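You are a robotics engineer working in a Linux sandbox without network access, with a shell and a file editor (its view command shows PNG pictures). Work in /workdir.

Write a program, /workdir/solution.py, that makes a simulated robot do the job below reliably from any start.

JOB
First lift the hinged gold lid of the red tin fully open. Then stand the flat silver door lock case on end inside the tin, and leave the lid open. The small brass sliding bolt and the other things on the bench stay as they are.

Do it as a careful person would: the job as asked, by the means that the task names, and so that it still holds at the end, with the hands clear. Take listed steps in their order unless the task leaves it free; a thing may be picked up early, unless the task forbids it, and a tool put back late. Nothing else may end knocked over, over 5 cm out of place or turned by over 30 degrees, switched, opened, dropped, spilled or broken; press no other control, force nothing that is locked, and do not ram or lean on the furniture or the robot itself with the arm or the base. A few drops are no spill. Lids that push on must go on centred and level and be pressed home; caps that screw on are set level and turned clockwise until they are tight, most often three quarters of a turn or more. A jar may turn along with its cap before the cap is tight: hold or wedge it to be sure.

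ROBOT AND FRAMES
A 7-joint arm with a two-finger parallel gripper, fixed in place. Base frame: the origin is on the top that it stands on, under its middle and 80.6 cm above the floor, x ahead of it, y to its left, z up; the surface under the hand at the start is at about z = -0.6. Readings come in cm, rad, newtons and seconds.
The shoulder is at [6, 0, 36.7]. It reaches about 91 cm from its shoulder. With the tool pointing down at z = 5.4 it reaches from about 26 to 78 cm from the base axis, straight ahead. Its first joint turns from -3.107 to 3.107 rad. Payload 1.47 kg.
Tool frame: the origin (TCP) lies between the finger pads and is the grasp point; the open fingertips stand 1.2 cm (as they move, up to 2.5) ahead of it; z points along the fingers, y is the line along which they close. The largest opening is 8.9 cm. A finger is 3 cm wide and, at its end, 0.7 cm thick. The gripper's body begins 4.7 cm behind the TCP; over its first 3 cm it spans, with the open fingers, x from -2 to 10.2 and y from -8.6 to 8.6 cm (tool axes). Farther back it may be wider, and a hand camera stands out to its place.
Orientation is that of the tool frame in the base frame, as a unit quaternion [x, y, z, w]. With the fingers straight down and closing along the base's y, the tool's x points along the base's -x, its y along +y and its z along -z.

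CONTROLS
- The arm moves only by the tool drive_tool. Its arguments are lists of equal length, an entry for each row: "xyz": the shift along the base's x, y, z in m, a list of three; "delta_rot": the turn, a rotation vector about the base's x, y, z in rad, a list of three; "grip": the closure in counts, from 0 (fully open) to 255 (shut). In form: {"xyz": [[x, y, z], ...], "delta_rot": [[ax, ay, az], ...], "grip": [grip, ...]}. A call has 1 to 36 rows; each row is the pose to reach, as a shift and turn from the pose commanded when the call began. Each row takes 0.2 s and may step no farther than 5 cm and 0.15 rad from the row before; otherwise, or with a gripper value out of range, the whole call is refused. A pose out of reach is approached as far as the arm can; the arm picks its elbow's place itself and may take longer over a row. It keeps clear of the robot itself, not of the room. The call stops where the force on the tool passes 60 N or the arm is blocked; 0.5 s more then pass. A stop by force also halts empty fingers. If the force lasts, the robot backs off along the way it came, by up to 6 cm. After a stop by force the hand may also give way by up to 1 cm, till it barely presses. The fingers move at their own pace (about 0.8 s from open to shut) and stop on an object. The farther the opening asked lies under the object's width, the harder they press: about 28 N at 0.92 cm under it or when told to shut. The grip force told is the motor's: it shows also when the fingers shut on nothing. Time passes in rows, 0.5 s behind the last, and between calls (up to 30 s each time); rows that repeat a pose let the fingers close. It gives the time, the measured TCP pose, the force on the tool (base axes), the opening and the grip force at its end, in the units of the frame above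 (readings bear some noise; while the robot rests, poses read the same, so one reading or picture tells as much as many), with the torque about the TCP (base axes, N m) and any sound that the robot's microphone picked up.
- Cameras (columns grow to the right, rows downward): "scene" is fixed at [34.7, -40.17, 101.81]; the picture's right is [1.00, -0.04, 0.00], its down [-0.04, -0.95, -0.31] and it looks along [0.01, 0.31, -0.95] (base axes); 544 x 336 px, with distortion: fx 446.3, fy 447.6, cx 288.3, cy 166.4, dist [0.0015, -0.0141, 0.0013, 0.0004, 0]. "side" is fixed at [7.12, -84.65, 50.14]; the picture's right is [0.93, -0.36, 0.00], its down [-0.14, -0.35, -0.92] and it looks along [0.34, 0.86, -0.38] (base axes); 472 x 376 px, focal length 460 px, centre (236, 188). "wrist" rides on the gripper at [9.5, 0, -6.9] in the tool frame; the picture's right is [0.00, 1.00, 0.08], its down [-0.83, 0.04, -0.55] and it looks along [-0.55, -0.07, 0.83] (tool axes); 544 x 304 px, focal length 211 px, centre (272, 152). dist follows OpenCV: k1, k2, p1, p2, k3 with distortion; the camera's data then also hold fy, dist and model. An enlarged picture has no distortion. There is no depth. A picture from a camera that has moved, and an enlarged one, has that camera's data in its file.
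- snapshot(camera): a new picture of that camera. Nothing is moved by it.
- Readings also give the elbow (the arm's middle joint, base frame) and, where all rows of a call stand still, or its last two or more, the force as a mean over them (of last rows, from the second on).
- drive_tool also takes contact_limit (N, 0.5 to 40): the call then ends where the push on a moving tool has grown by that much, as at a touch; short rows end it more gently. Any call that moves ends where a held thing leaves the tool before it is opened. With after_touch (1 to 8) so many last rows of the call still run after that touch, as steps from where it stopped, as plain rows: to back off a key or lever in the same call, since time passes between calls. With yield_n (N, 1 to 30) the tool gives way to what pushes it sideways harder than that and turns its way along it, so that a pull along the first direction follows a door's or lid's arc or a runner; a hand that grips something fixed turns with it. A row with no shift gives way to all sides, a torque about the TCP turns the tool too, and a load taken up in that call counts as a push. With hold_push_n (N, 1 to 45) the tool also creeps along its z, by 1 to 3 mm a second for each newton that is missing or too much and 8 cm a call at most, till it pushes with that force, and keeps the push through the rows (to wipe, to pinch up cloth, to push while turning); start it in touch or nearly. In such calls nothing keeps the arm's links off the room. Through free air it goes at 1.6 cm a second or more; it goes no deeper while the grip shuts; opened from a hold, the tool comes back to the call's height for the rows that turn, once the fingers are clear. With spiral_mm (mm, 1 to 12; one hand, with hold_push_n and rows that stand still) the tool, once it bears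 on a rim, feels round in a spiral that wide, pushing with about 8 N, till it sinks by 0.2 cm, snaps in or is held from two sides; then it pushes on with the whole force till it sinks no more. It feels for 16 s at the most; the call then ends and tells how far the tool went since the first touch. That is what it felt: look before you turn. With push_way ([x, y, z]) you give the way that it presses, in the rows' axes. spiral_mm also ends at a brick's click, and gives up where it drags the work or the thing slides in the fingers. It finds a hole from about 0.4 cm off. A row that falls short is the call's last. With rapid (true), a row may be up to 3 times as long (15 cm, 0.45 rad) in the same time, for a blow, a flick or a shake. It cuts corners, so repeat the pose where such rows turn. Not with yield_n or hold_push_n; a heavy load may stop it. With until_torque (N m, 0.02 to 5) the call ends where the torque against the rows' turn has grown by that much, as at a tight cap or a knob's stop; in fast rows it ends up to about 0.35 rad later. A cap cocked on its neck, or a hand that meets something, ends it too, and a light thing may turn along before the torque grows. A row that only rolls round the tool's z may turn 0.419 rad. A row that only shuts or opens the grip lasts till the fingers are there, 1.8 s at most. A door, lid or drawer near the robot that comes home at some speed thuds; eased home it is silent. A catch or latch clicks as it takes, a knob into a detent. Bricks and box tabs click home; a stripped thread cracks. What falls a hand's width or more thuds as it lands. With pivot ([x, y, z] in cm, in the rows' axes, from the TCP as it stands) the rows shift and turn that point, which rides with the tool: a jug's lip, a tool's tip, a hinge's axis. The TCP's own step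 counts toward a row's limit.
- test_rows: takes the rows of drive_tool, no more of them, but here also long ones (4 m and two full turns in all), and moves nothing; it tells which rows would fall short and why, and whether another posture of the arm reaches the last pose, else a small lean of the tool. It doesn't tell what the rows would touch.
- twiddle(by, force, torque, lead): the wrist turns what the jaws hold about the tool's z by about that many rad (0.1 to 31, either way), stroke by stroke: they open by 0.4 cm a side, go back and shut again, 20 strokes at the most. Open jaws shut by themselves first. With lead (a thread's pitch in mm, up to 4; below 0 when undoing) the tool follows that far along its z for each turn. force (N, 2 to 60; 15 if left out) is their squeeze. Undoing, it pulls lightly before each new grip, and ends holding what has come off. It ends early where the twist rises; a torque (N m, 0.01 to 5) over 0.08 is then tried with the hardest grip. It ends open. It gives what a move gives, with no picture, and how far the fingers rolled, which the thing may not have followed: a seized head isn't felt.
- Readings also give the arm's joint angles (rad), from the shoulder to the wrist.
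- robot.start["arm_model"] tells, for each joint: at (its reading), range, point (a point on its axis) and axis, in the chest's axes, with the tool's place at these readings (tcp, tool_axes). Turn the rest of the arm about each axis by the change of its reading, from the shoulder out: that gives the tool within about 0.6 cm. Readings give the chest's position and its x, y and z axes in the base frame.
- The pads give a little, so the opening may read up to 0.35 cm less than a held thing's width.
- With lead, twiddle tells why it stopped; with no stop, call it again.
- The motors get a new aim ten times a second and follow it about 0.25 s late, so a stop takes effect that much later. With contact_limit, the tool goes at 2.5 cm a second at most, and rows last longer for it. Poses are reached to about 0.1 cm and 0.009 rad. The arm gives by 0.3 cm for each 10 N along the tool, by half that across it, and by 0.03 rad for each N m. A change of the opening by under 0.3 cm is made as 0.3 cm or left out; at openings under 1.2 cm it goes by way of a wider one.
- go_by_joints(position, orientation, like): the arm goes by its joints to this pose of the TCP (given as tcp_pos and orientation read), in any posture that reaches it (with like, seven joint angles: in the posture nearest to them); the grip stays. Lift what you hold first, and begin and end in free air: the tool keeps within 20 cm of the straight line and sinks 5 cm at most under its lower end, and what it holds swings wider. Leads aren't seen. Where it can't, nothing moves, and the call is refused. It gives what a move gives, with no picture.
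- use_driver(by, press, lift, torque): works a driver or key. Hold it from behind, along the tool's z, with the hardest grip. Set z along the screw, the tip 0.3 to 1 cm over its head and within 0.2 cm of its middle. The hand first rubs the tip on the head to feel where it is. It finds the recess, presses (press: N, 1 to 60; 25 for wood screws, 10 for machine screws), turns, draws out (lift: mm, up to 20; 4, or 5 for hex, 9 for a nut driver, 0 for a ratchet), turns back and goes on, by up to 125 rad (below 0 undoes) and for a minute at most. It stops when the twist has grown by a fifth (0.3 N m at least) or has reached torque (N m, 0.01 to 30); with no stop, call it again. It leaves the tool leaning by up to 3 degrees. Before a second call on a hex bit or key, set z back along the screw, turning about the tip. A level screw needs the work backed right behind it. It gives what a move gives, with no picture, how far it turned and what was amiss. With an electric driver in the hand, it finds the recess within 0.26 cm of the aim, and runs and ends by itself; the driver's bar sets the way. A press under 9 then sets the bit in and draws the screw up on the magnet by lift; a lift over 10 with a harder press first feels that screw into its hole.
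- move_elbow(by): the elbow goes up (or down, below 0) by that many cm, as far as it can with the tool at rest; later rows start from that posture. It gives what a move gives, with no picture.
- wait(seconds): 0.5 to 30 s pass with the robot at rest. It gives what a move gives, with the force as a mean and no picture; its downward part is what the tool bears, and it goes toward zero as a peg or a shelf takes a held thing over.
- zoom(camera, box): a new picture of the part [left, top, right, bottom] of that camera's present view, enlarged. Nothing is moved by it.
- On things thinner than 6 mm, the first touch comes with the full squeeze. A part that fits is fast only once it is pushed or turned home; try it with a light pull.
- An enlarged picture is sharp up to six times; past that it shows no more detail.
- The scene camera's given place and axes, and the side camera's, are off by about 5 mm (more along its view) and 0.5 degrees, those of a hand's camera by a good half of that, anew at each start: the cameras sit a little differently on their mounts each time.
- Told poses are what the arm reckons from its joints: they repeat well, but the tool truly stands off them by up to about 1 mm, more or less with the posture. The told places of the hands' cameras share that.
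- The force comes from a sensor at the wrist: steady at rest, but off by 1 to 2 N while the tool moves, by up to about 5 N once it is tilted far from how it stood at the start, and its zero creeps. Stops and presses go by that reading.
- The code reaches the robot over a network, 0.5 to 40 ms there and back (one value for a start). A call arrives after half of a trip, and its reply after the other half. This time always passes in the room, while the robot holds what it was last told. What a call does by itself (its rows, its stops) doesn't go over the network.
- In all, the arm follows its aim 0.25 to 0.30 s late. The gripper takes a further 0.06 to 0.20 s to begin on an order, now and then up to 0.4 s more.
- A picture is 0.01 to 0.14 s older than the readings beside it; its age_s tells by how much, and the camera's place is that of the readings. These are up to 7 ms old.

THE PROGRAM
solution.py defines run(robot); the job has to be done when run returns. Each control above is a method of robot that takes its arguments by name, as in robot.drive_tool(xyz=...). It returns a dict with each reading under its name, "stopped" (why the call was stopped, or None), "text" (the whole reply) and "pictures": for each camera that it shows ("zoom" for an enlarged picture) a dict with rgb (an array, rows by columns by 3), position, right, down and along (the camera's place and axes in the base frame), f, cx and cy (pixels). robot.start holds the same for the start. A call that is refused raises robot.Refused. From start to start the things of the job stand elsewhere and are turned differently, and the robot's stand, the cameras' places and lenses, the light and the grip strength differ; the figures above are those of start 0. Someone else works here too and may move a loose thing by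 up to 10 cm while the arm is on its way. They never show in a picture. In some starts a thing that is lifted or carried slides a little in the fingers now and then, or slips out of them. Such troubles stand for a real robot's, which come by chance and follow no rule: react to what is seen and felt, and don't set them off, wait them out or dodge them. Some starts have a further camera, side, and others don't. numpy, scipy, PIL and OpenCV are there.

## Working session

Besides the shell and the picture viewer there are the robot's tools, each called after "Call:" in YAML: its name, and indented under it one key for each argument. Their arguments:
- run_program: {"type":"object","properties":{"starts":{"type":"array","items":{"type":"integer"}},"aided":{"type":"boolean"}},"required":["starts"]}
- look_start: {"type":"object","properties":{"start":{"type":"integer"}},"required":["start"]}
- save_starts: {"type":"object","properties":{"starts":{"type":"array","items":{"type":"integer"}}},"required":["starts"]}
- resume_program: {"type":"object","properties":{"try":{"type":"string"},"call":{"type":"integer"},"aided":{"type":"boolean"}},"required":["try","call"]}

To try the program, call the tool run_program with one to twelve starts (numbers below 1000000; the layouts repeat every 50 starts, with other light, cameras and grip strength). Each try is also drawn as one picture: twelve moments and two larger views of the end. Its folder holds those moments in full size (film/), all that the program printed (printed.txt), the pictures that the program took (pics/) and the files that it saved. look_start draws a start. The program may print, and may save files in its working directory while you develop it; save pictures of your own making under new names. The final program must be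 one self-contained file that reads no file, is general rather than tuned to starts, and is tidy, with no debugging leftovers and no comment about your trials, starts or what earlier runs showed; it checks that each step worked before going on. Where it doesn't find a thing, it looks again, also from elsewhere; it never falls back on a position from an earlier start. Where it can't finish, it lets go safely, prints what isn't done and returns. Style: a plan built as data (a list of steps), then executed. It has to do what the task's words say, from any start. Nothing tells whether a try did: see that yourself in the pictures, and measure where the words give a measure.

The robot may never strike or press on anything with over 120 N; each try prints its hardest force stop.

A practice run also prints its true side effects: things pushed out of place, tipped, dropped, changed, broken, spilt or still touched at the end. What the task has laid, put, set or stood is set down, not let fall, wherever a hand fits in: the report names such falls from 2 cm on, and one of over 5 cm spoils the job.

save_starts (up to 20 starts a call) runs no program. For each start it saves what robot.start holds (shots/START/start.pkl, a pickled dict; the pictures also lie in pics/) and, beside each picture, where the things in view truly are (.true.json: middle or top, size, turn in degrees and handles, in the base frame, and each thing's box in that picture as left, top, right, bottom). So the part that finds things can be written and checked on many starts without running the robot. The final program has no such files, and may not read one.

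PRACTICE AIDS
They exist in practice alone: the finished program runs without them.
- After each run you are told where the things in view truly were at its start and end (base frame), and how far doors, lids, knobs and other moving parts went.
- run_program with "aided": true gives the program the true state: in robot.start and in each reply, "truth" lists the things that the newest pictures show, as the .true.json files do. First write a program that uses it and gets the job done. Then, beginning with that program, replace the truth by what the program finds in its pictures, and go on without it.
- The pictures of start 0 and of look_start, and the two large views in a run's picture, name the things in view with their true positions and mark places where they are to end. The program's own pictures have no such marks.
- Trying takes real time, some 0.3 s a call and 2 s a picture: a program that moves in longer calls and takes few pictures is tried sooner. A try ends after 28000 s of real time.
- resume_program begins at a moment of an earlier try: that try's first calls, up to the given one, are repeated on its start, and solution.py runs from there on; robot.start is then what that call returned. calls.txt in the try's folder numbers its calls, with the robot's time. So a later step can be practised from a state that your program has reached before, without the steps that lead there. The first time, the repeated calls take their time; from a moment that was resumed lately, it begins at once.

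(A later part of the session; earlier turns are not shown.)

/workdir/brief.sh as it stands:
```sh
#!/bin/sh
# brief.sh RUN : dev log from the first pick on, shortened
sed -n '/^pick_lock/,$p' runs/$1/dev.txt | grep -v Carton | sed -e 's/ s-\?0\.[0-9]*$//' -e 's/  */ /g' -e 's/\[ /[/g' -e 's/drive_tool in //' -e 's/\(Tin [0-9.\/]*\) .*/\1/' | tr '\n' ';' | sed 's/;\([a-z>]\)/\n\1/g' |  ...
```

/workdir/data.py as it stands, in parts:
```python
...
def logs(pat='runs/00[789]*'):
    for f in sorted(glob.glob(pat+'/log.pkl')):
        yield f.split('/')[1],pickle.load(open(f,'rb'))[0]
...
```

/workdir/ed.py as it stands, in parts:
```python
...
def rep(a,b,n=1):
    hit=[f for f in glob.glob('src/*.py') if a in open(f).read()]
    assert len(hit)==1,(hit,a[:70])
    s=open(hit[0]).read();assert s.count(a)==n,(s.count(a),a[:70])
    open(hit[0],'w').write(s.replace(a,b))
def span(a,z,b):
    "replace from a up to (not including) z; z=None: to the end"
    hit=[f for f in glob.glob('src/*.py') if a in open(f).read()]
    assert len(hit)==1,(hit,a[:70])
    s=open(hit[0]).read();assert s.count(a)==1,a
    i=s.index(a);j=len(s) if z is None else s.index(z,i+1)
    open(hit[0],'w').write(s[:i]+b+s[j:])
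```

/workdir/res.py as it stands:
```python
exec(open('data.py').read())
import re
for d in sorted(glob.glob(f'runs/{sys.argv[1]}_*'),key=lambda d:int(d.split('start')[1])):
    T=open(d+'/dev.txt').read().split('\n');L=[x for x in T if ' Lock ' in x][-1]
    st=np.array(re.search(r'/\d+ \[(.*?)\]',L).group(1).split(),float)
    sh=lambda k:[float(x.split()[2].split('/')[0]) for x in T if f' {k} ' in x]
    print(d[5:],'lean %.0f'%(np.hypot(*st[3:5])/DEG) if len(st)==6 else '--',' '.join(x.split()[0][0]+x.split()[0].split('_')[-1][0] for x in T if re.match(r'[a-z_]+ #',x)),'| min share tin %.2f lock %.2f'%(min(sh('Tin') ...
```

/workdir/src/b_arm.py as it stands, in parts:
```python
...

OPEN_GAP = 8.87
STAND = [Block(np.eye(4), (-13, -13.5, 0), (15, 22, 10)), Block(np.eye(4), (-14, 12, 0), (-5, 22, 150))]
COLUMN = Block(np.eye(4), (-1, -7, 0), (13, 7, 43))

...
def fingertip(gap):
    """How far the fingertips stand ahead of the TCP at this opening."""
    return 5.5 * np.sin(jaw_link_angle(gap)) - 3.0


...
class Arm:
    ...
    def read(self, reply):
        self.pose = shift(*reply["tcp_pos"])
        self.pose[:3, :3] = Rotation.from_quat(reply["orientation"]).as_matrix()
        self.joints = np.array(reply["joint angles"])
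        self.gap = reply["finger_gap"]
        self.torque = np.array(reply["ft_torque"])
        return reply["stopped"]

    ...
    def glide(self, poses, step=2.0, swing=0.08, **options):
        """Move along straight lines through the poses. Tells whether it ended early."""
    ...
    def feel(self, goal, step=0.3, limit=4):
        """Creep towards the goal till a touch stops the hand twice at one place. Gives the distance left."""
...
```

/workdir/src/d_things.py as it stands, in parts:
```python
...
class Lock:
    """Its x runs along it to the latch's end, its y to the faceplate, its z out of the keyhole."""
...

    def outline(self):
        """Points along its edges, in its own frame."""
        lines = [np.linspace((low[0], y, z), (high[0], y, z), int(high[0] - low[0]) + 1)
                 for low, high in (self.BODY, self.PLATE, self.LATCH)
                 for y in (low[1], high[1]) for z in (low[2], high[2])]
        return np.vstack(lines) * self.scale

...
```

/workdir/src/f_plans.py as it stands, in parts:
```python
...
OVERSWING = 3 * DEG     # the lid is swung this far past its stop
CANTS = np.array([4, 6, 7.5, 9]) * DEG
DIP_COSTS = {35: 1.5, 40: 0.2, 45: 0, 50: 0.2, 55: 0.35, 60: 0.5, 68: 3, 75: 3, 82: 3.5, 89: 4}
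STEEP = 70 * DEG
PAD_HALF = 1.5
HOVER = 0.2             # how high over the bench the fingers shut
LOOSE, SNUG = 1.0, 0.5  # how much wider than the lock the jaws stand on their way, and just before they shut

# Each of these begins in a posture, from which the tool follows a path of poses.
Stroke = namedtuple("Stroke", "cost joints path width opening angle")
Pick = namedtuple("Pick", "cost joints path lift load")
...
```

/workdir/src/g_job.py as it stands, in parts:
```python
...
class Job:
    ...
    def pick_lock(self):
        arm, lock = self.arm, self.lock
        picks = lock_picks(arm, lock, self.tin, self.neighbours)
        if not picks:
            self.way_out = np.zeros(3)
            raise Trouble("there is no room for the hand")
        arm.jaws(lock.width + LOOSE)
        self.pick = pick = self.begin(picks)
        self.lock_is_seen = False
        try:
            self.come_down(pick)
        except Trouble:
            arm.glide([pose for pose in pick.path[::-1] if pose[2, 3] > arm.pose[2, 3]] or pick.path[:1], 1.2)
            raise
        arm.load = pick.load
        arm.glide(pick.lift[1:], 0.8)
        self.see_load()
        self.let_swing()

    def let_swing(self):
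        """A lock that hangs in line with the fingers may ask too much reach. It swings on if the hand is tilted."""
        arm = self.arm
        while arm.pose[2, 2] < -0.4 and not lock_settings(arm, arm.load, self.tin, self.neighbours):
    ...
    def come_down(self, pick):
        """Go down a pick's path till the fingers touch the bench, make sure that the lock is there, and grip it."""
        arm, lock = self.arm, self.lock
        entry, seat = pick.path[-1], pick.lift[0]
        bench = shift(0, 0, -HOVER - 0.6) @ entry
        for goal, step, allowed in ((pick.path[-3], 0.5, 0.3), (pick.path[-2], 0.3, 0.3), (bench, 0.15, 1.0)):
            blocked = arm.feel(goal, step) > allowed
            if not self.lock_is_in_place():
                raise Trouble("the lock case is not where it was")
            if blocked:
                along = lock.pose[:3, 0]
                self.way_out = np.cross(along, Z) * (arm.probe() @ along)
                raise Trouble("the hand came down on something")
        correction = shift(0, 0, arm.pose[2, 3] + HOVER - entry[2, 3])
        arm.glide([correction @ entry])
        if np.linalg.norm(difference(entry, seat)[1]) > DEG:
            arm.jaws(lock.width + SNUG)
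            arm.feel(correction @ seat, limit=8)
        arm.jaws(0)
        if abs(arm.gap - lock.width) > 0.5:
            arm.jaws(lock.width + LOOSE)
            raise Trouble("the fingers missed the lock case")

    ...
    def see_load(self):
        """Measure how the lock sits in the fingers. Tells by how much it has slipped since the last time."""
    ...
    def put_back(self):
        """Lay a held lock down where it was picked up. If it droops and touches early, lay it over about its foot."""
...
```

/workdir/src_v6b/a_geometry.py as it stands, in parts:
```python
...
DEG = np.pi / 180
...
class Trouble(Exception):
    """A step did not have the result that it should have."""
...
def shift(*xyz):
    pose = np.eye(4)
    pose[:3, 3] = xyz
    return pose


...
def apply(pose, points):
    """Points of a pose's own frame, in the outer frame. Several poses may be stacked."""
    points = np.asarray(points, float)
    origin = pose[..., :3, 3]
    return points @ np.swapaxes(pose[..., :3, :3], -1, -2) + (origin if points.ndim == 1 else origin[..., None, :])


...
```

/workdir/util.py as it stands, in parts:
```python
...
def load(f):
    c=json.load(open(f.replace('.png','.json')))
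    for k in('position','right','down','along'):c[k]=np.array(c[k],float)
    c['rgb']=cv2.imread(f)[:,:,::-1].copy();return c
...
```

Call:
run_program:
  starts: [220,228,210,270,278,196,246,296]
  aided: true

```text
start 220: the program ran to its end; ended at 226 s after 158 calls; force stops 0; side effects: none; picture: runs/045_start220/film.png
truly, at the start (base frame, cm): spiced caddy lid middle [39.6, -48.2, 13.6], turned to 20.5 degrees (shut 0.0, open 105.0); lock case middle [68.3, -7.6, 0.9], turned -15.0 degrees; inside of the spiced caddy top [39.9, -48.1, 0.0], turned 121.0 degrees; grinding disc middle [61.2, 6.8, 9.2], turned 20.0 degrees; gauge fence middle [41.3, 2.5, 1.8], slid to 0.0 (shut 0.0, open 7.7); pencil gauge middle [39.3, 4.6, 1.7], turned -47.0 degrees; blue clamp jaw middle [39.9, -6.3, 0.8], slid to -3.64 (shut -3.6, open 11.4); sliding clamp middle [40.2, -8.3, 0.8], turned -47.0 degrees; bolt knob middle [49.8, -5.6, 1.0], slid to -0.0 (shut 0.0, open 2.8); barrel bolt middle [50.3, -5.6, 0.6], turned -1.0 degrees
truly, at the end (base frame, cm): spiced caddy lid middle [34.6, -51.7, 16.2], turned to 104.4 degrees (shut 0.0, open 105.0); lock case middle [39.8, -48.4, 6.9], turned 120.0 degrees; inside of the spiced caddy top [40.0, -48.6, 0.0], turned 120.0 degrees; lock latch middle [40.7, -50.5, 10.2], slid to -0.0 (shut 0.0, open 1.1); spiced tea caddy middle [40.0, -48.6, 5.6], turned 120.0 degrees; digital caliper middle [30.7, -21.0, 0.3], turned -88.0 degrees; caliper jaw middle [31.8, -14.8, 0.5], slid to -0.0 (shut 0.0, open 11.0); door spindle middle [71.5, -18.9, 0.2], turned 40.0 degrees; door spindle middle [67.8, -13.9, 0.2], turned -4.0 degrees
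truly, parts that move: spiced caddy lid turns from 0 (shut) to 105 (open) degrees: 20.5 at the start, 20.3 to 105 on the way, 104.4 at the end; gauge fence slides from 0 (shut) to 77 (open) mm: 0 at the start, 0 to 0 on the way, 0 at the end; blue clamp jaw slides from -36 (shut) to 114 (open) mm: -36.4 at the start, -36.4 to -36.4 on the way, -36.4 at the end; bolt knob slides from 0 (shut) to 28 (open) mm: -0 at the start, -0 to -0 on the way, -0 at the end; caliper jaw slides from 0 (shut) to 110 (open) mm: -0 at the start, -0 to -0 on the way, -0 at the end; lock latch slides from 0 (shut) to 11 (open) mm: -0 at the start, -0 to -0 on the way, -0 at the end; strap hinge leaf turns from 0 (shut) to 175 (open) degrees: -0 at the start, -0 to -0 on the way, -0 at the end
Done: the lid is open and the lock case stands in the tin.

start 228: the program ran to its end; ended at 229 s after 152 calls; force stops 0; side effects: none; picture: runs/045_start228/film.png
truly, at the start (base frame, cm): spiced caddy lid middle [52.3, -14.9, 11.1], turned to -0.0 degrees (shut 0.0, open 105.0); lock case middle [63.5, -3.1, 0.6], turned -15.0 degrees
truly, at the end (base frame, cm): spiced caddy lid middle [50.4, -9.0, 15.2], turned to 105.0 degrees (shut 0.0, open 105.0); lock case middle [52.4, -14.0, 6.3], turned 24.0 degrees; inside of the spiced caddy top [52.3, -14.7, -0.3], turned 19.0 degrees; lock latch middle [50.3, -14.4, 9.5], slid to -0.0 (shut 0.0, open 1.1); spiced tea caddy middle [52.3, -14.7, 5.1], turned 19.0 degrees; blue clamp jaw middle [38.5, -1.6, 0.5], slid to -3.32 (shut -3.3, open 10.4); door spindle middle [65.6, -12.7, -0.1], turned 8.0 degrees; door spindle middle [63.6, -9.0, -0.1], turned -11.0 degrees; digital caliper middle [26.2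, -11.4, 0.1], turned -52.0 degrees; bolt knob middle [48.7, 3.8, 0.8], slid to -0.0 (shut 0.0, open 2.9); sliding clamp middle [38.5, -3.4, 0.5], turned -54.0 degrees; barrel bolt middle [49.2, 3.7, 0.4], turned -11.0 degrees; caliper jaw middle [23.4, -5.8, 0.3], slid to -0.0 (shut 0.0, open 11.0); gauge fence middle [38.4, 9.2, 1.6], slid to 0.0 (shut 0.0, open 8.0); pencil gauge middle [36.5, 11.6, 1.6], turned -52.0 degrees; grinding disc middle [66.5, 13.9, 8.4], turned -33.0 degrees
truly, parts that move: spiced caddy lid turns from 0 (shut) to 105 (open) degrees: -0 at the start, -0 to 105 on the way, 105 at the end; blue clamp jaw slides from -33 (shut) to 104 (open) mm: -33.2 at the start, -33.2 to -33.2 on the way, -33.2 at the end; caliper jaw slides from 0 (shut) to 110 (open) mm: -0 at the start, -0 to -0 on the way, -0 at the end; bolt knob slides from 0 (shut) to 29 (open) mm: -0 at the start, -0 to -0 on the way, -0 at the end; gauge fence slides from 0 (shut) to 80 (open) mm: 0 at the start, 0 to 0 on the way, 0 at the end; lock latch slides from 0 (shut) to 11 (open) mm: -0 at the start, -0 to -0 on the way, -0 at the end; strap hinge leaf turns from 0 (shut) to 175 (open) degrees: -0 at the start, -0 to -0 on the way, -0 at the end; steel butt hinge leaf turns from 0 (shut) to 175 (open) degrees: -0 at the start, -0 to -0 on the way, -0 at the end
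Done: the lid is open and the lock case stands in the tin.

start 210: the program ran to its end; ended at 369 s after 243 calls; force stops 0; side effects: none; picture: runs/045_start210/film.png
truly, at the start (base frame, cm): spiced caddy lid middle [37.7, 14.6, 12.7], turned to 5.3 degrees (shut 0.0, open 105.0); lock case middle [30.9, 47.1, 0.7], turned 34.0 degrees; door spindle middle [40.0, 41.5, -0.1], turned 72.0 degrees; door spindle middle [34.7, 43.5, -0.1], turned 39.0 degrees; grinding disc middle [18.6, 59.6, 8.6], turned 21.0 degrees; lock latch middle [31.4, 51.3, 0.4], slid to -0.0 (shut 0.0, open 1.2)
truly, at the end (base frame, cm): spiced caddy lid middle [43.9, 16.8, 16.7], turned to 105.0 degrees (shut 0.0, open 105.0); lock case middle [37.7, 14.3, 7.0], turned -65.0 degrees; inside of the spiced caddy top [37.9, 14.1, -0.3], turned -65.0 degrees; spiced tea caddy middle [37.9, 14.1, 5.6], turned -65.0 degrees; lock latch middle [39.4, 11.2, 5.1], slid to 0.19 (shut 0.0, open 1.2); digital caliper middle [16.9, 16.2, 0.0], turned -1.0 degrees; caliper jaw middle [10.8, 17.6, 0.2], slid to -0.0 (shut 0.0, open 11.0); bolt knob middle [18.0, 36.8, 0.9], slid to -0.0 (shut 0.0, open 3.2); barrel bolt middle [18.5, 36.5, 0.5], turned -24.0 degrees; blue clamp jaw middle [9.8, 27.6, 0.5], slid to -3.64 (shut -3.6, open 11.4); sliding clamp middle [11.5, 26.5, 0.5], turned -1.0 degrees; door spindle middle [34.7, 43.5, -0.1], turned 39.0 degrees; door spindle middle [40.0, 41.5, -0.1], turned 72.0 degrees; gauge fence middle [4.2, 36.1, 1.6], slid to 0.0 (shut 0.0, open 8.0); pencil gauge middle [1.2, 36.6, 1.5], turned -10.0 degrees; grinding disc middle [18.6, 59.6, 8.6], turned 21.0 degrees
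truly, parts that move: spiced caddy lid turns from 0 (shut) to 105 (open) degrees: 5.3 at the start, 5.2 to 105 on the way, 105 at the end; lock latch slides from 0 (shut) to 12 (open) mm: -0 at the start, -0 to 2 on the way, 1.9 at the end; caliper jaw slides from 0 (shut) to 110 (open) mm: -0 at the start, -0 to -0 on the way, -0 at the end; bolt knob slides from 0 (shut) to 32 (open) mm: -0 at the start, -0 to -0 on the way, -0 at the end; blue clamp jaw slides from -36 (shut) to 114 (open) mm: -36.4 at the start, -36.4 to -36.4 on the way, -36.4 at the end; gauge fence slides from 0 (shut) to 80 (open) mm: 0 at the start, 0 to 0 on the way, 0 at the end; strap hinge leaf turns from 0 (shut) to 175 (open) degrees: -0 at the start, -0 to -0 on the way, -0 at the end; steel butt hinge leaf turns from 0 (shut) to 175 (open) degrees: -0 at the start, -0 to -0 on the way, -0 at the end
Could not open the lid fully: the lid is not where it was
Could not open the lid fully: the lid is not where it was
Done: the lid is open and the lock case stands in the tin.

start 270: the program ran to its end; ended at 224 s after 151 calls; force stops 0; side effects: none; picture: runs/045_start270/film.png
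truly, at the start (base frame, cm): spiced caddy lid middle [39.6, -48.2, 13.6], turned to 20.5 degrees (shut 0.0, open 105.0); lock case middle [68.3, -7.5, 0.9], turned -15.0 degrees; spiced tea caddy middle [39.9, -48.1, 5.6], turned 121.0 degrees; digital caliper middle [30.7, -21.0, 0.3], turned -88.0 degrees
truly, at the end (base frame, cm): spiced caddy lid middle [34.5, -51.6, 16.2], turned to 105.0 degrees (shut 0.0, open 105.0); lock case middle [39.3, -48.4, 6.9], turned 121.0 degrees; inside of the spiced caddy top [39.9, -48.4, 0.0], turned 121.0 degrees; lock latch middle [40.2, -50.5, 10.2], slid to -0.0 (shut 0.0, open 1.1); spiced tea caddy middle [39.9, -48.4, 5.6], turned 121.0 degrees; digital caliper middle [30.7, -21.0, 0.3], turned -88.0 degrees; caliper jaw middle [31.8, -14.8, 0.5], slid to -0.0 (shut 0.0, open 11.0); door spindle middle [71.5, -18.8, 0.2], turned 40.0 degrees; door spindle middle [67.8, -13.9, 0.2], turned -4.0 degrees
truly, parts that move: spiced caddy lid turns from 0 (shut) to 105 (open) degrees: 20.5 at the start, 20 to 105 on the way, 105 at the end; caliper jaw slides from 0 (shut) to 110 (open) mm: -0 at the start, -0 to -0 on the way, -0 at the end; blue clamp jaw slides from -36 (shut) to 114 (open) mm: -36.4 at the start, -36.4 to -36.4 on the way, -36.4 at the end; bolt knob slides from 0 (shut) to 28 (open) mm: -0 at the start, -0 to -0 on the way, -0 at the end; gauge fence slides from 0 (shut) to 77 (open) mm: 0 at the start, 0 to 0 on the way, 0 at the end; lock latch slides from 0 (shut) to 11 (open) mm: -0 at the start, -0 to -0 on the way, -0 at the end; strap hinge leaf turns from 0 (shut) to 175 (open) degrees: -0 at the start, -0 to -0 on the way, -0 at the end
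Done: the lid is open and the lock case stands in the tin.

start 278: the program ran to its end; ended at 229 s after 154 calls; force stops 0; side effects: none; picture: runs/045_start278/film.png
truly, at the start (base frame, cm): spiced caddy lid middle [52.3, -14.9, 11.1], turned to -0.0 degrees (shut 0.0, open 105.0); lock case middle [63.5, -3.2, 0.6], turned -15.0 degrees; inside of the spiced caddy top [52.2, -14.8, -0.3], turned 18.0 degrees; masking film roll middle [49.5, 31.3, 7.1], turned -93.0 degrees; grinding disc middle [66.5, 13.9, 8.4], turned -33.0 degrees; strap hinge leaf middle [45.3, 17.7, -0.3], turned to -0.0 degrees (shut 0.0, open 175.0); pencil gauge middle [36.5, 11.6, 1.6], turned -52.0 degrees; strap hinge middle [43.0, 24.5, -0.3], turned -72.0 degrees; gauge fence middle [38.4, 9.2, 1.6], slid to 0.0 (shut 0.0, open 8.0); backing pad middle [56.7, 24.7, 0.7], turned -78.0 degrees; steel butt hinge leaf middle [35.7, 24.9, -0.3], turned to -0.0 degrees (shut 0.0, open 175.0); bolt knob middle [48.7, 3.8, 0.8], slid to -0.0 (shut 0.0, open 2.9); large screw box middle [67.3, 11.8, 3.8], turned -55.0 degrees; steel butt hinge middle [33.2, 28.0, -0.3], turned -52.0 degrees; barrel bolt middle [49.2, 3.7, 0.4], turned -11.0 degrees; bevel tongue middle [24.6, 25.3, 1.5], turned to 0.0 degrees (shut 0.0, open 90.0)
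truly, at the end (base frame, cm): spiced caddy lid middle [50.3, -8.6, 15.2], turned to 104.8 degrees (shut 0.0, open 105.0); lock case middle [51.7, -14.7, 6.3], turned -69.0 degrees; inside of the spiced caddy top [52.0, -14.3, -0.3], turned 17.0 degrees; lock latch middle [51.2, -12.6, 9.5], slid to -0.0 (shut 0.0, open 1.1); spiced tea caddy middle [52.0, -14.3, 5.1], turned 17.0 degrees; door spindle middle [63.6, -9.1, -0.1], turned -11.0 degrees; door spindle middle [65.6, -12.8, -0.1], turned 8.0 degrees; blue clamp jaw middle [38.5, -1.6, 0.5], slid to -3.32 (shut -3.3, open 10.4); bolt knob middle [48.7, 3.8, 0.8], slid to -0.0 (shut 0.0, open 2.9); barrel bolt middle [49.2, 3.7, 0.4], turned -11.0 degrees; sliding clamp middle [38.5, -3.4, 0.5], turned -54.0 degrees; digital caliper middle [26.1, -11.4, 0.1], turned -52.0 degrees; gauge fence middle [38.4, 9.2, 1.6], slid to 0.0 (shut 0.0, open 8.0); grinding disc middle [66.5, 13.9, 8.4], turned -33.0 degrees; caliper jaw middle [23.4, -5.8, 0.3], slid to -0.0 (shut 0.0, open 11.0); large screw box middle [67.3, 11.8, 3.8], turned -55.0 degrees
truly, parts that move: spiced caddy lid turns from 0 (shut) to 105 (open) degrees: -0 at the start, -0 to 105 on the way, 104.8 at the end; strap hinge leaf turns from 0 (shut) to 175 (open) degrees: -0 at the start, -0 to -0 on the way, -0 at the end; gauge fence slides from 0 (shut) to 80 (open) mm: 0 at the start, 0 to 0 on the way, 0 at the end; steel butt hinge leaf turns from 0 (shut) to 175 (open) degrees: -0 at the start, -0 to -0 on the way, -0 at the end; bolt knob slides from 0 (shut) to 29 (open) mm: -0 at the start, -0 to -0 on the way, -0 at the end; bevel tongue turns from 0 (shut) to 90 (open) degrees: 0 at the start, 0 to 0 on the way, 0 at the end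; blue clamp jaw slides from -33 (shut) to 104 (open) mm: -33.2 at the start, -33.2 to -33.2 on the way, -33.2 at the end; caliper jaw slides from 0 (shut) to 110 (open) mm: -0 at the start, -0 to -0 on the way, -0 at the end
Done: the lid is open and the lock case stands in the tin.

start 196: the program ran to its end; ended at 267 s after 184 calls; force stops 0; side effects: none; picture: runs/045_start196/film.png
truly, at the start (base frame, cm): spiced caddy lid middle [28.2, -45.3, 11.6], turned to 14.8 degrees (shut 0.0, open 105.0); lock case middle [43.9, -48.4, 0.4], turned -54.0 degrees; spiced tea caddy middle [28.1, -45.3, 4.7], turned -95.0 degrees; digital caliper middle [12.7, -32.5, -0.1], turned -96.0 degrees; caliper jaw middle [14.6, -26.5, 0.1], slid to -0.0 (shut 0.0, open 11.0); blue clamp jaw middle [25.4, -27.0, 0.4], slid to -3.64 (shut -3.6, open 11.4); bolt knob middle [34.4, -36.9, 0.6], slid to -0.0 (shut 0.0, open 2.9); sliding clamp middle [24.2, -28.6, 0.4], turned -93.0 degrees; barrel bolt middle [34.7, -37.3, 0.3], turned -49.0 degrees; gauge fence middle [32.8, -22.3, 1.6], slid to 0.0 (shut 0.0, open 8.6)
truly, at the end (base frame, cm): spiced caddy lid middle [33.5, -45.5, 14.4], turned to 105.0 degrees (shut 0.0, open 105.0); lock case middle [27.8, -46.4, 6.6], turned -86.0 degrees; inside of the spiced caddy top [27.7, -45.1, -0.4], turned -94.0 degrees; lock latch middle [27.9, -43.8, 9.2], slid to -0.0 (shut 0.0, open 1.0); spiced tea caddy middle [27.7, -45.1, 4.7], turned -94.0 degrees; digital caliper middle [12.7, -32.5, -0.1], turned -96.0 degrees; caliper jaw middle [14.6, -26.5, 0.1], slid to -0.0 (shut 0.0, open 11.0); blue clamp jaw middle [25.4, -27.0, 0.4], slid to -3.64 (shut -3.6, open 11.4); bolt knob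 middle [34.4, -36.9, 0.6], slid to -0.0 (shut 0.0, open 2.9); barrel bolt middle [34.7, -37.3, 0.3], turned -49.0 degrees; sliding clamp middle [24.2, -28.6, 0.4], turned -93.0 degrees; gauge fence middle [32.8, -22.3, 1.6], slid to 0.0 (shut 0.0, open 8.6); door spindle middle [39.2, -53.0, -0.2], turned -60.0 degrees; door spindle middle [38.1, -57.5, -0.2], turned -24.0 degrees; pencil gauge middle [33.0, -19.1, 1.5], turned -93.0 degrees; grinding disc middle [52.7, -40.5, 9.0], turned -31.0 degrees
truly, parts that move: spiced caddy lid turns from 0 (shut) to 105 (open) degrees: 14.8 at the start, 14 to 105 on the way, 105 at the end; caliper jaw slides from 0 (shut) to 110 (open) mm: -0 at the start, -0 to -0 on the way, -0 at the end; blue clamp jaw slides from -36 (shut) to 114 (open) mm: -36.4 at the start, -36.4 to -36.4 on the way, -36.4 at the end; bolt knob slides from 0 (shut) to 29 (open) mm: -0 at the start, -0 to -0 on the way, -0 at the end; gauge fence slides from 0 (shut) to 86 (open) mm: 0 at the start, 0 to 0 on the way, 0 at the end; strap hinge leaf turns from 0 (shut) to 175 (open) degrees: -0 at the start, -0 to -0 on the way, -0 at the end; steel butt hinge leaf turns from 0 (shut) to 175 (open) degrees: -0 at the start, -0 to -0 on the way, -0 at the end; bevel tongue turns from 0 (shut) to 90 (open) degrees: 0 at the start, 0 to 0 on the way, 0 at the end
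Could not pick up the lock case: there is no room for the hand
Done: the lid is open and the lock case stands in the tin.

start 246: the program ran to its end; ended at 1034 s after 654 calls; force stops 0; side effects: none; picture: runs/045_start246/film.png
truly, at the start (base frame, cm): spiced caddy lid middle [28.2, -45.3, 11.6], turned to 14.8 degrees (shut 0.0, open 105.0); lock case middle [43.9, -48.4, 0.4], turned -54.0 degrees; inside of the spiced caddy top [28.1, -45.3, -0.4], turned -95.0 degrees; spiced tea caddy middle [28.1, -45.3, 4.7], turned -95.0 degrees; bolt knob middle [34.4, -36.9, 0.6], slid to -0.0 (shut 0.0, open 2.9); blue clamp jaw middle [25.4, -27.0, 0.4], slid to -3.64 (shut -3.6, open 11.4); digital caliper middle [12.7, -32.5, -0.1], turned -96.0 degrees; barrel bolt middle [34.7, -37.3, 0.3], turned -49.0 degrees; caliper jaw middle [14.6, -26.5, 0.1], slid to -0.0 (shut 0.0, open 11.0); sliding clamp middle [24.2, -28.6, 0.4], turned -93.0 degrees; gauge fence middle [32.8, -22.3, 1.6], slid to 0.0 (shut 0.0, open 8.6); grinding disc middle [52.7, -40.5, 9.0], turned -31.0 degrees; pencil gauge middle [33.0, -19.1, 1.5], turned -93.0 degrees
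truly, at the end (base frame, cm): spiced caddy lid middle [35.4, -45.2, 14.5], turned to 103.2 degrees (shut 0.0, open 105.0); lock case middle [31.1, -47.1, 10.8], turned -88.0 degrees; inside of the spiced caddy top [29.8, -45.1, -0.4], turned -91.0 degrees; lock latch middle [28.5, -49.6, 11.4], slid to -0.0 (shut 0.0, open 1.0); spiced tea caddy middle [29.8, -45.1, 4.7], turned -91.0 degrees; bolt knob middle [34.4, -36.9, 0.6], slid to -0.0 (shut 0.0, open 2.9); barrel bolt middle [34.7, -37.3, 0.3], turned -49.0 degrees; grinding disc middle [52.7, -40.5, 9.0], turned -31.0 degrees; door spindle middle [39.3, -52.9, -0.2], turned -61.0 degrees; blue clamp jaw middle [25.4, -27.0, 0.4], slid to -3.64 (shut -3.6, open 11.4); door spindle middle [38.1, -57.4, -0.2], turned -24.0 degrees; gauge fence middle [32.8, -22.3, 1.6], slid to 0.0 (shut 0.0, open 8.6); large screw box middle [53.7, -42.5, 4.1], turned -53.0 degrees; digital caliper middle [12.7, -32.5, -0.1], turned -96.0 degrees; sliding clamp middle [24.2, -28.6, 0.4], turned -93.0 degrees; caliper jaw middle [14.6, -26.5, 0.1], slid to -0.0 (shut 0.0, open 11.0)
truly, parts that move: spiced caddy lid turns from 0 (shut) to 105 (open) degrees: 14.8 at the start, 14.8 to 105 on the way, 103.2 at the end; bolt knob slides from 0 (shut) to 29 (open) mm: -0 at the start, -0 to -0 on the way, -0 at the end; blue clamp jaw slides from -36 (shut) to 114 (open) mm: -36.4 at the start, -36.4 to -36.4 on the way, -36.4 at the end; caliper jaw slides from 0 (shut) to 110 (open) mm: -0 at the start, -0 to -0 on the way, -0 at the end; gauge fence slides from 0 (shut) to 86 (open) mm: 0 at the start, 0 to 0 on the way, 0 at the end; strap hinge leaf turns from 0 (shut) to 175 (open) degrees: -0 at the start, -0 to -0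 on the way, -0 at the end; steel butt hinge leaf turns from 0 (shut) to 175 (open) degrees: -0 at the start, -0 to -0 on the way, -0 at the end; red clamp jaw slides from -36 (shut) to 114 (open) mm: -36.4 at the start, -36.4 to -36.4 on the way, -36.4 at the end
Could not pick up the lock case: there is no room for the hand
Could not pick up the lock case: the lock case is not where it was
Could not pick up the lock case: there is no room for the hand
Could not stand the lock case in the tin: the arm was stopped on its way
Could not find the lock case: it is nowhere to be seen
Could not find the lock case: it is nowhere to be seen
Could not find the lock case: it is nowhere to be seen
Not done: find the lock case; open the lid fully; pick up the lock case; stand the lock case in the tin

start 296: the program ran to its end; ended at 279 s after 185 calls; force stops 0; side effects: none; picture: runs/045_start296/film.png
truly, at the start (base frame, cm): spiced caddy lid middle [28.2, -45.3, 11.6], turned to 14.8 degrees (shut 0.0, open 105.0); lock case middle [43.9, -48.4, 0.4], turned -54.0 degrees; spiced tea caddy middle [28.1, -45.3, 4.7], turned -95.0 degrees; bolt knob middle [34.4, -36.9, 0.6], slid to -0.0 (shut 0.0, open 2.9); grinding disc middle [52.7, -40.5, 9.0], turned -31.0 degrees; barrel bolt middle [34.7, -37.3, 0.3], turned -49.0 degrees; blue clamp jaw middle [25.4, -27.0, 0.4], slid to -3.64 (shut -3.6, open 11.4); gauge fence middle [32.8, -22.3, 1.6], slid to 0.0 (shut 0.0, open 8.6); sliding clamp middle [24.2, -28.6, 0.4], turned -93.0 degrees; digital caliper middle [12.7, -32.5, -0.1], turned -96.0 degrees; door spindle middle [40.1, -52.6, -0.2], turned -53.0 degrees; large screw box middle [53.7, -42.5, 4.1], turned -53.0 degrees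; caliper jaw middle [14.6, -26.5, 0.1], slid to -0.0 (shut 0.0, open 11.0); pencil gauge middle [33.0, -19.1, 1.5], turned -93.0 degrees; door spindle middle [38.3, -57.2, -0.2], turned -22.0 degrees; lock latch middle [47.6, -48.7, 0.2], slid to -0.0 (shut 0.0, open 1.0)
truly, at the end (base frame, cm): spiced caddy lid middle [33.7, -45.8, 14.4], turned to 105.0 degrees (shut 0.0, open 105.0); lock case middle [28.0, -46.8, 6.7], turned -86.0 degrees; inside of the spiced caddy top [28.0, -45.4, -0.4], turned -94.0 degrees; lock latch middle [28.2, -44.1, 9.1], slid to -0.0 (shut 0.0, open 1.0); spiced tea caddy middle [28.0, -45.4, 4.7], turned -94.0 degrees; digital caliper middle [12.7, -32.5, -0.1], turned -96.0 degrees; caliper jaw middle [14.6, -26.5, 0.1], slid to -0.0 (shut 0.0, open 11.0); blue clamp jaw middle [25.4, -27.0, 0.4], slid to -3.64 (shut -3.6, open 11.4); bolt knob middle [34.4, -36.9, 0.6], slid to -0.0 (shut 0.0, open 2.9); sliding clamp middle [24.2, -28.6, 0.4], turned -93.0 degrees; barrel bolt middle [34.7, -37.3, 0.3], turned -49.0 degrees; gauge fence middle [32.8, -22.3, 1.6], slid to 0.0 (shut 0.0, open 8.6); door spindle middle [39.2, -53.1, -0.2], turned -61.0 degrees; pencil gauge middle [33.0, -19.1, 1.5], turned -93.0 degrees; door spindle middle [38.1, -57.6, -0.2], turned -26.0 degrees; strap hinge leaf middle [40.5, -21.7, -0.4], turned to -0.0 degrees (shut 0.0, open 175.0)
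truly, parts that move: spiced caddy lid turns from 0 (shut) to 105 (open) degrees: 14.8 at the start, 14.8 to 105 on the way, 105 at the end; bolt knob slides from 0 (shut) to 29 (open) mm: -0 at the start, -0 to -0 on the way, -0 at the end; blue clamp jaw slides from -36 (shut) to 114 (open) mm: -36.4 at the start, -36.4 to -36.4 on the way, -36.4 at the end; gauge fence slides from 0 (shut) to 86 (open) mm: 0 at the start, 0 to 0 on the way, 0 at the end; caliper jaw slides from 0 (shut) to 110 (open) mm: -0 at the start, -0 to -0 on the way, -0 at the end; lock latch slides from 0 (shut) to 10 (open) mm: -0 at the start, -0 to -0 on the way, -0 at the end; strap hinge leaf turns from 0 (shut) to 175 (open) degrees: -0 at the start, -0 to -0 on the way, -0 at the end; steel butt hinge leaf turns from 0 (shut) to 175 (open) degrees: -0 at the start, -0 to -0 on the way, -0 at the end
Could not pick up the lock case: there is no room for the hand
Done: the lid is open and the lock case stands in the tin.
```

```bash
cd /workdir; python res.py 045 | cut -c1-150; ./brief.sh 045_start246 700 | sed -n '8,14p'; for s in 220 228 270 278 196 296; do echo == $s; ./brief.sh 045_start$s 2000 | grep -E '^(pick_lock.*gap|stand)' | sed -E 's/ err \[[^]]*\]//g; s/; stop#[^;]*//g; s/\[[0-9]+\] //g' | sed -E 's/^pick_lock[^;]*;([^;]*);.*(; gap.*)/\1\2/' ; done
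```

```text
045_start196 lean 2 cc ft fl sl ft pl mr fl pl sl ft fl ee | min share tin 0.44 lock 0.07 carton [0.54, 0.5] short ['0.0'] ref 0 358s
045_start210 lean 15 cc ft fl sl ft sl ft sl ft sl ft pl sl ft fl ee | min share tin 0.25 lock 0.44 carton [0.47] short ['0.0'] ref 0 471s
045_start220 lean 15 cc ft fl sl ft pl sl ft fl ee | min share tin 0.41 lock 0.41 carton [0.59] short ['0.0'] ref 0 333s
045_start228 lean 14 cc ft fl sl ft pl sl ft fl ee | min share tin 0.44 lock 0.41 carton [0.51] short ['0.0'] ref 0 323s
045_start246 -- cc ft fl sl ft pl mr fl pl fl pl mr fl pl sl ft fl fl fl ee | min share tin 0.43 lock -0.01 carton [0.48, 0.51, 0.54, 0.52] short [] r
045_start270 lean 15 cc ft fl sl ft pl sl ft fl ee | min share tin 0.34 lock 0.43 carton [0.53] short ['0.0'] ref 0 309s
045_start278 lean 15 cc ft fl sl ft pl sl ft fl ee | min share tin 0.48 lock 0.40 carton [0.55] short ['0.0'] ref 1 330s
045_start296 lean 1 cc ft fl sl ft pl mr fl pl sl ft fl ee | min share tin 0.43 lock 0.06 carton [0.52, 0.52] short ['0.0'] ref 0 377s
pick_lock #140 287s
>> Could not pick up the lock case: there is no room for the hand
make_room #141 290s; drag c29.3 open 0.0 [0.06 0.34 -0.94] 0.0 [0. 0. 4.]; gap 0.0; [24] Lock 0.40/37 [-0.02 -0.06 -0.14 0. 0. -0. ] err [-0.2 -0.01 0. ]; stop#152 row 27: TOUCH [44.4, -50.49, 3.65] [0.2, -0.1, 0.2] [-0.02, 0.03, 0.01]; stop#153 row 4: TOUCH [44.33, -50.47, 3.65] [-0.1, 0.3, 0.6] [0.0, 0.0, -0.01]; left 0.49; gap 0.0; [25] Lock 0.09/14 [-0.02 -0.1 -0. -0. -0. 0. ] err [1.47 -2.73 0.15]; gap 0.0
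find_lock #159 351s; [26] Lock 0.48/66 [44.76 -50.5 -0.49 5.25 0.93] err [-0.04 0. 0.12]; [27] Lock 0.43/101 [44.76 -50.5 -0.56 5.25 0.93] err [-0.04 0. 0.06]
pick_lock #172 372s; end 1 dip 89 lean -14 swing -14 c15.0; [28] Lock 0.46/62 [-0.21 0.04 -0.07 -0. 0. -0. ] err [-0.12 0.2 -0.01]; [29] Lock 0.42/62 [0.01 0.02 -0.02 -0. 0. -0.01] err [-0.02 0.01 0.04]; stop#185 row 16: TOUCH [47.2, -55.26, 2.58] [-0.1, 0.2, 0.5] [0.03, 0.01, -0.02]; stop#186 row 4: TOUCH [47.16, -55.25, 2.58] [-0.2, 0.4, 0.4] [0.02, 0.01, -0.01]; left 0.84; [30] Lock 0.45/45 [-0.17 0.03 -0.06 0. 0. -0. ] err [-0.1 0.17 -0. ]; gap 5.0; [31] Lock 0.48/47 [0.35 0.03 0.96 -0.02 -0.15 0. ] err [-0.14 0.37 -0.1 ]
stand_lock #195 421s; stop#199 go_by_joints thing left the tool; the commanded pose is now the measured one [27.54, -45.1, 34.15] [-0.5, -0.5, -1.3] [0.05, -0.09, 0.07]
>> Could not stand the lock case in the tin: the arm was stopped on its way
== 220
 end 1 dip 89 lean -0 swing 0 c7.5; gap 5.32; Lock 0.51/27 [0.25 -0.02 0.01 -0. 0.07 -0. ]
stand_lock #105 217s; c3.3 short 0.0 [-1. -0. 0.05]; Lock 0.47/34 [1.09 -0.03 -0.55 0. -0.53 -0. ]; c0.9 short 0.0 [-0.86 0.03 -0.52]; Lock 0.47/36 [0.86 0.05 -0.67 0.01 -0.52 -0. ]; Tin 0.45/48; Tin 0.51/61; left 0.20
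== 228
 end 1 dip 75 lean -0 swing 0 c5.4; gap 5.04; Lock 0.44/35 [1.13 0.07 -0.61 -0.01 -0.7 0. ]
stand_lock #106 217s; c1.2 short 0.0 [-0.56 0.14 -0.82]; Lock 0.50/36 [1.01 0.09 -0.81 0. -0.7 -0. ]; Tin 0.44/75; Tin 0.49/55; left 0.35
== 270
 end 1 dip 89 lean -0 swing 0 c7.6; gap 5.31; Lock 0.51/40 [0.13 0.05 0.07 -0. 0.04 -0.01]
stand_lock #105 206s; c3.2 short 0.0 [-1. 0. 0.02]; Lock 0.56/40 [0.04 -0.01 -0.03 0. 0. -0. ]; Tin 0.34/12; Tin 0.58/44; left 0.50
== 278
 end 1 dip 75 lean -0 swing 0 c5.5; gap 5.04; Lock 0.44/45 [0.19 0.07 0.1 0.01 0.03 -0.01]
stand_lock #105 224s; refused go_by_joints it found no way there; nothing moved [-0.21 0.18 -0.01 1.99 -1.24 -0.09 0.58] [-0.54 0.19 0.02 2.34 -0.95 -0.89 -0.08]; c1.5 short 0.0 [-0.13 0.96 -0.23]; Lock 0.47/45 [0.12 0.09 0.02 0. 0.02 -0.01]; Tin 0.55/37; Tin 0.48/83; left 0.39
== 196
 end 1 dip 82 lean -14 swing -12 c10.7; gap 4.88; Lock 0.50/45 [0.14 0.01 0.09 0.01 0.01 0. ]
stand_lock #138 261s; c1.6 short 0.0 [-0.98 -0.14 -0.13]; Lock 0.51/47 [0.22 0.05 0.22 -0.02 0.01 -0. ]; Tin 0.48/34; Tin 0.55/55; left 0.52
== 296
 end 1 dip 82 lean -14 swing -12 c10.1; gap 4.88; Lock 0.45/44 [0.31 -0. 0.44 0. 0.02 -0.01]
stand_lock #139 274s; c1.5 short 0.0 [-0.98 -0.13 -0.12]; Lock 0.50/44 [0.35 0.06 0.32 0. 0. -0.01]; Tin 0.43/28; Tin 0.58/48; left 0.33
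```

View /workdir/runs/045_start246/film.png

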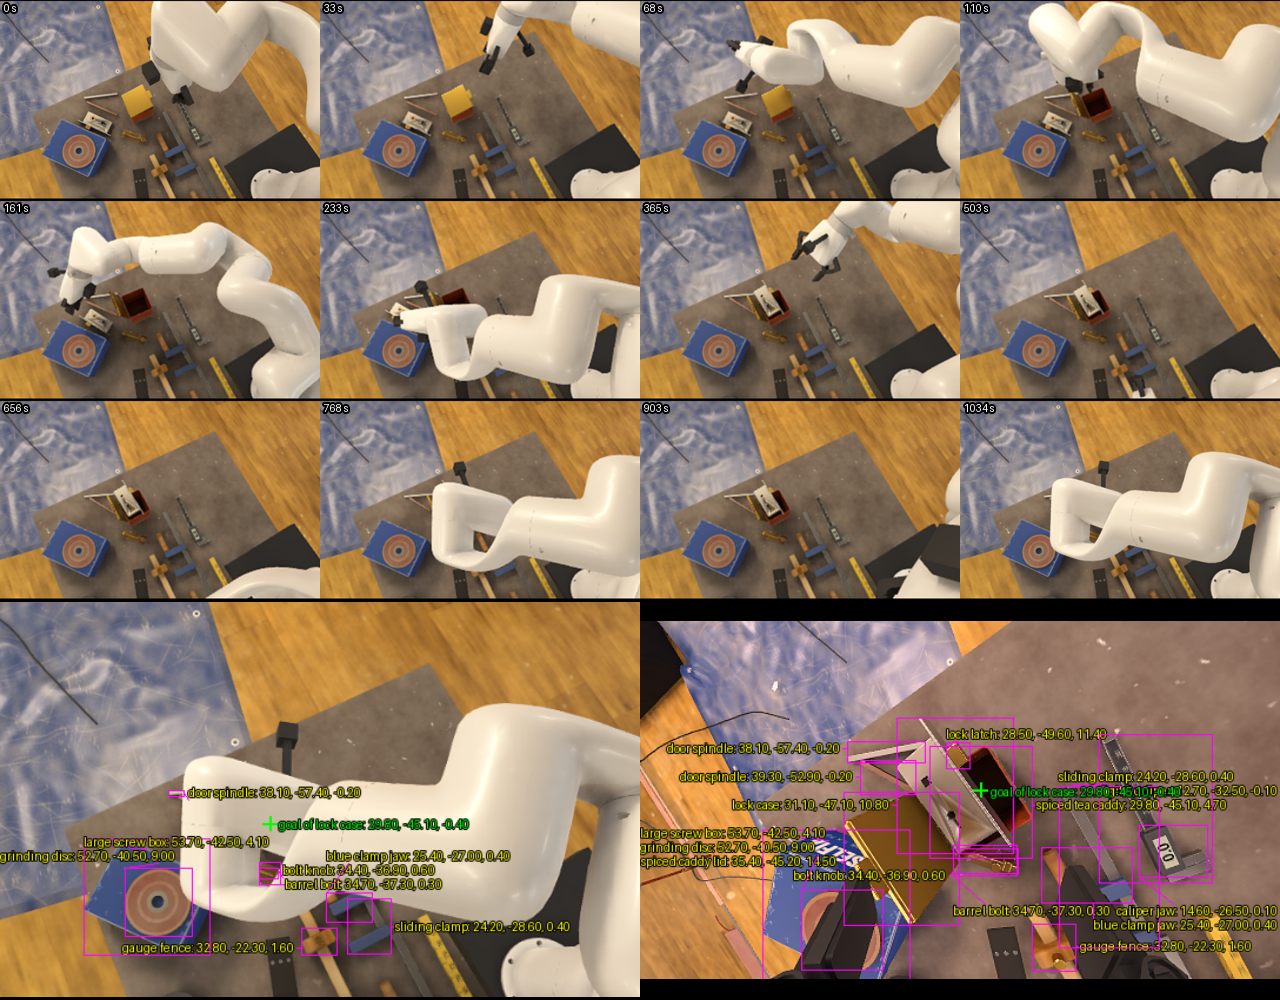

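```bash
cd /workdir && grep -H "left the tool" runs/0[2-4]*/dev.txt | sed -E 's/\/dev.txt:  stop#[0-9]+//; s/(the held )?thing left the tool; the commanded pose is now the measured one//; s/runs\///' | cut -c1-75 | paste - - ; ls runs/0[2-4]*/dev.txt | wc -l; cat > t.py <<'E'
exec(open('data.py').read())
def area(load):
    g=np.array(list(product(np.arange(-5.4,5.45,.1),[-2.6],np.arange(.025,1.45,.1))))*load.scale
    p=apply(load.pose,g);return ((np.abs(p[:,0])<1.5)&(p[:,2]<fingertip(load.width))).sum()*.01*load.scale**2
for name,l in logs('runs/0[34]*'):
    a=[]
    for e in l:
        if e.get('load'):
            v=round(area(Lock(*e['load'])),1)
            if not a or a[-1]!=v:a.append(v)
    print(name.replace('start',''),*a,end=' | ',flush=True)
E
python t.py; sed -n '/^def fit_propped/,/^def fit_held/p' src/e_find.py
```

```text
020_start25 drive_tool in row 4:  [32.95, -50.81, 13.88] [0.0, -0.9, 0.2] [	020_start29 drive_tool in row 4:  [7.88, -48.95, 13.65] [2.0, -0.2, 0.0] [0
032_start27 drive_tool in row 1:  [74.7, -17.51, 7.82] [1.0, 0.9, -0.3] [-0	033_start111 drive_tool in row 6:  [43.52, -45.61, 6.17] [0.1, 0.8, 0.1] [-
033_start111 drive_tool in row 6:  [43.48, -45.62, 5.76] [-0.2, 0.2, -0.1] 	033_start124 drive_tool in row 8:  [71.79, 36.44, 6.86] [-0.1, 0.0, -0.2] [
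033_start27 drive_tool in row 18: the held thing left the tool; the command	036_start82 drive_tool in row 10: the held thing left the tool; the command
038_start158 drive_tool in row 8:  [40.44, -52.87, 7.83] [0.5, -0.4, -0.1] 	038_start170 drive_tool in row 8:  [63.58, -8.08, 8.06] [-0.3, -0.2, -0.2] 
038_start170 drive_tool in row 9:  [63.62, -7.94, 8.92] [-0.8, 0.0, -0.8] [	038_start176 drive_tool in row 5:  [57.75, -2.43, 5.15] [-0.2, 0.1, -0.7] [
044_start46 drive_tool in row 6:  [48.56, -54.39, 3.41] [-0.6, -0.1, 0.2] [	045_start246 go_by_joints  [27.54, -45.1, 34.15] [-0.5, -0.5, -1.3] [0.05, 
57
032_15 1.9 1.6 1.9 2.4 2.1 1.9 | 032_27 1.9 1.8 2.8 2.4 2.2 2.4 2.3 | 033_100 1.4 1.1 | 033_111 1.4 1.1 1.2 0.9 | 033_124 1.9 1.4 1.3 | 033_134 1.2 1.1 1.0 0.4 | 033_27 1.9 1.8 2.4 2.6 2.8 2.3 2.4 | 033_28 1.4 0.7 0.9 | 036_124 | 036_60 1.9 2.2 1.4 1.8 | 036_82 1.5 1.2 | 037_127 1.9 1.5 1.4 | 037_50 1.4 1.6 1.1 | 037_62 2.5 1.3 2.0 | 037_71 1.7 1.2 0.8 | 038_124 1.9 1.4 | 038_151 1.7 1.6 1.2 | 038_156 1.6 1.8 1.0 | 038_158 1.5 1.4 0.9 1.1 | 038_161 1.5 0.7 1.0 | 038_164 1.6 2.2 1.4 1.6 | 038_167 1.5 1.1 1.4 | 038_170 2.4 1.9 1.7 1.3 | 038_173 1.3 1.5 1.1 0.9 | 038_176 1.9 2.0 2.2 1.9 | 038_181 2.2 1.2 0.8 0.4 | 038_188 1.9 1.7 1.6 1.4 | 042_46 | 044_146 2.3 0.1 0.3 | 044_46 2.2 0.0 0.1 | 044_96 2.3 0.6 0.2 | 045_196 1.1 0.9 0.6 | 045_210 1.9 2.1 1.2 1.1 | 045_220 1.8 1.6 0.8 1.3 | 045_228 0.8 0.5 0.8 | 045_246 1.4 | 045_270 1.8 1.6 1.9 | 045_278 0.8 0.7 0.8 | 045_296 1.1 0.4 0.5 | def fit_propped(views, lock):
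    """The best fit near a lying lock's pose if it may rest on other things."""
    build = partial(moved_lock, lock=lock, pivot=lock.underside())
    spread, prior = (0.5, 0.5, 0.5, 0.08, 0.06, 0.06), (np.zeros(6), np.array([3, 3, 1.5, 0.3, 0.3, 0.5]))
    return best_fit(Fit(build, (0, 0, abs(roll) + 5 * abs(pitch), roll, pitch, 0), spread, views, prior)
                    for roll in (-0.3, 0, 0.3) for pitch in (-0.25, -0.1, 0, 0.1, 0.25))


def fit_held(view, tool, load):
```

```bash
cd /workdir && cat > e6.py <<'E'
from ed import *
rep("68: 3, 75: 3, 82: 3.5, 89: 4}","68: 2, 75: 9, 82: 7.5, 89: 7}")
rep('''            arm.feel(correction @ seat, limit=8)
''','''            arm.feel(correction @ seat, limit=8)
            arm.feel(sunk @ seat, 0.15)
            arm.glide([shift(0, 0, HOVER) @ arm.pose])
''')
rep('''        entry, seat = pick.path[-1], pick.lift[0]
        bench = shift(0, 0, -HOVER - 0.6) @ entry
        for goal, step, allowed in ((pick.path[-3], 0.5, 0.3), (pick.path[-2], 0.3, 0.3), (bench, 0.15, 1.0)):
''','''        entry, seat, sunk = pick.path[-1], pick.lift[0], shift(0, 0, -HOVER - 0.6)
        for goal, step, allowed in ((pick.path[-3], 0.5, 0.3), (pick.path[-2], 0.3, 0.3), (sunk @ entry, 0.15, 1.0)):
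''')
rep('''    def outline(self):
''','''    def gripped_area(self):
        """If it is posed in the tool frame: how much of its back edge a pad covers, in square cm."""
        (left, back, low), (right, _, high) = self.BODY * self.scale
        cells = list(product(np.arange(left + 0.05, right, 0.1), [back], np.arange(low + 0.05, high, 0.1)))
        across, _, ahead = apply(self.pose, cells).T
        return 0.01 * np.sum((np.abs(across) < PAD_HALF) & (ahead < fingertip(self.width)))

    def outline(self):
''')
rep("PAD_HALF = 1.5\n","")
rep("OPEN_GAP = 8.87\n","OPEN_GAP = 8.87\nPAD_HALF = 1.5\n")
rep('''        self.see_load()
        self.let_swing()
''','''        self.see_load()
        if arm.load.gripped_area() < 0.35 and self.setbacks < 6:
            self.put_back()
            raise Trouble("the fingers hold too little of it")
        self.let_swing()
''')
span("CANTS = np.array","HOVER = ",'''STEEP = 70 * DEG        # a hand that dips more than this takes the lock with its camera turned away
''')
rep('''
# Each of these begins in a posture''','''CANTS = np.array([4, 6, 7.5, 9]) * DEG
DIP_COSTS = {35: 1.5, 40: 0.2, 45: 0, 50: 0.2, 55: 0.35, 60: 0.5, 68: 2, 75: 9, 82: 7.5, 89: 7}

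# Each of these begins in a posture''')
E
python e6.py; ./mk.sh; sed -n 1,14p src/f_plans.py
```

```text
# ---------------------------------------------------------------- choosing grasps

CLUTTER = 5.0           # how high small things on the bench may reach
TALL = 16.0             # how high things may reach that were not looked at
OVERSWING = 3 * DEG     # the lid is swung this far past its stop
STEEP = 70 * DEG        # a hand that dips more than this takes the lock with its camera turned away
HOVER = 0.2             # how high over the bench the fingers shut
LOOSE, SNUG = 1.0, 0.5  # how much wider than the lock the jaws stand on their way, and just before they shut
CANTS = np.array([4, 6, 7.5, 9]) * DEG
DIP_COSTS = {35: 1.5, 40: 0.2, 45: 0, 50: 0.2, 55: 0.35, 60: 0.5, 68: 2, 75: 9, 82: 7.5, 89: 7}

# Each of these begins in a posture, from which the tool follows a path of poses.
Stroke = namedtuple("Stroke", "cost joints path width opening angle")
Pick = namedtuple("Pick", "cost joints path lift load")
```

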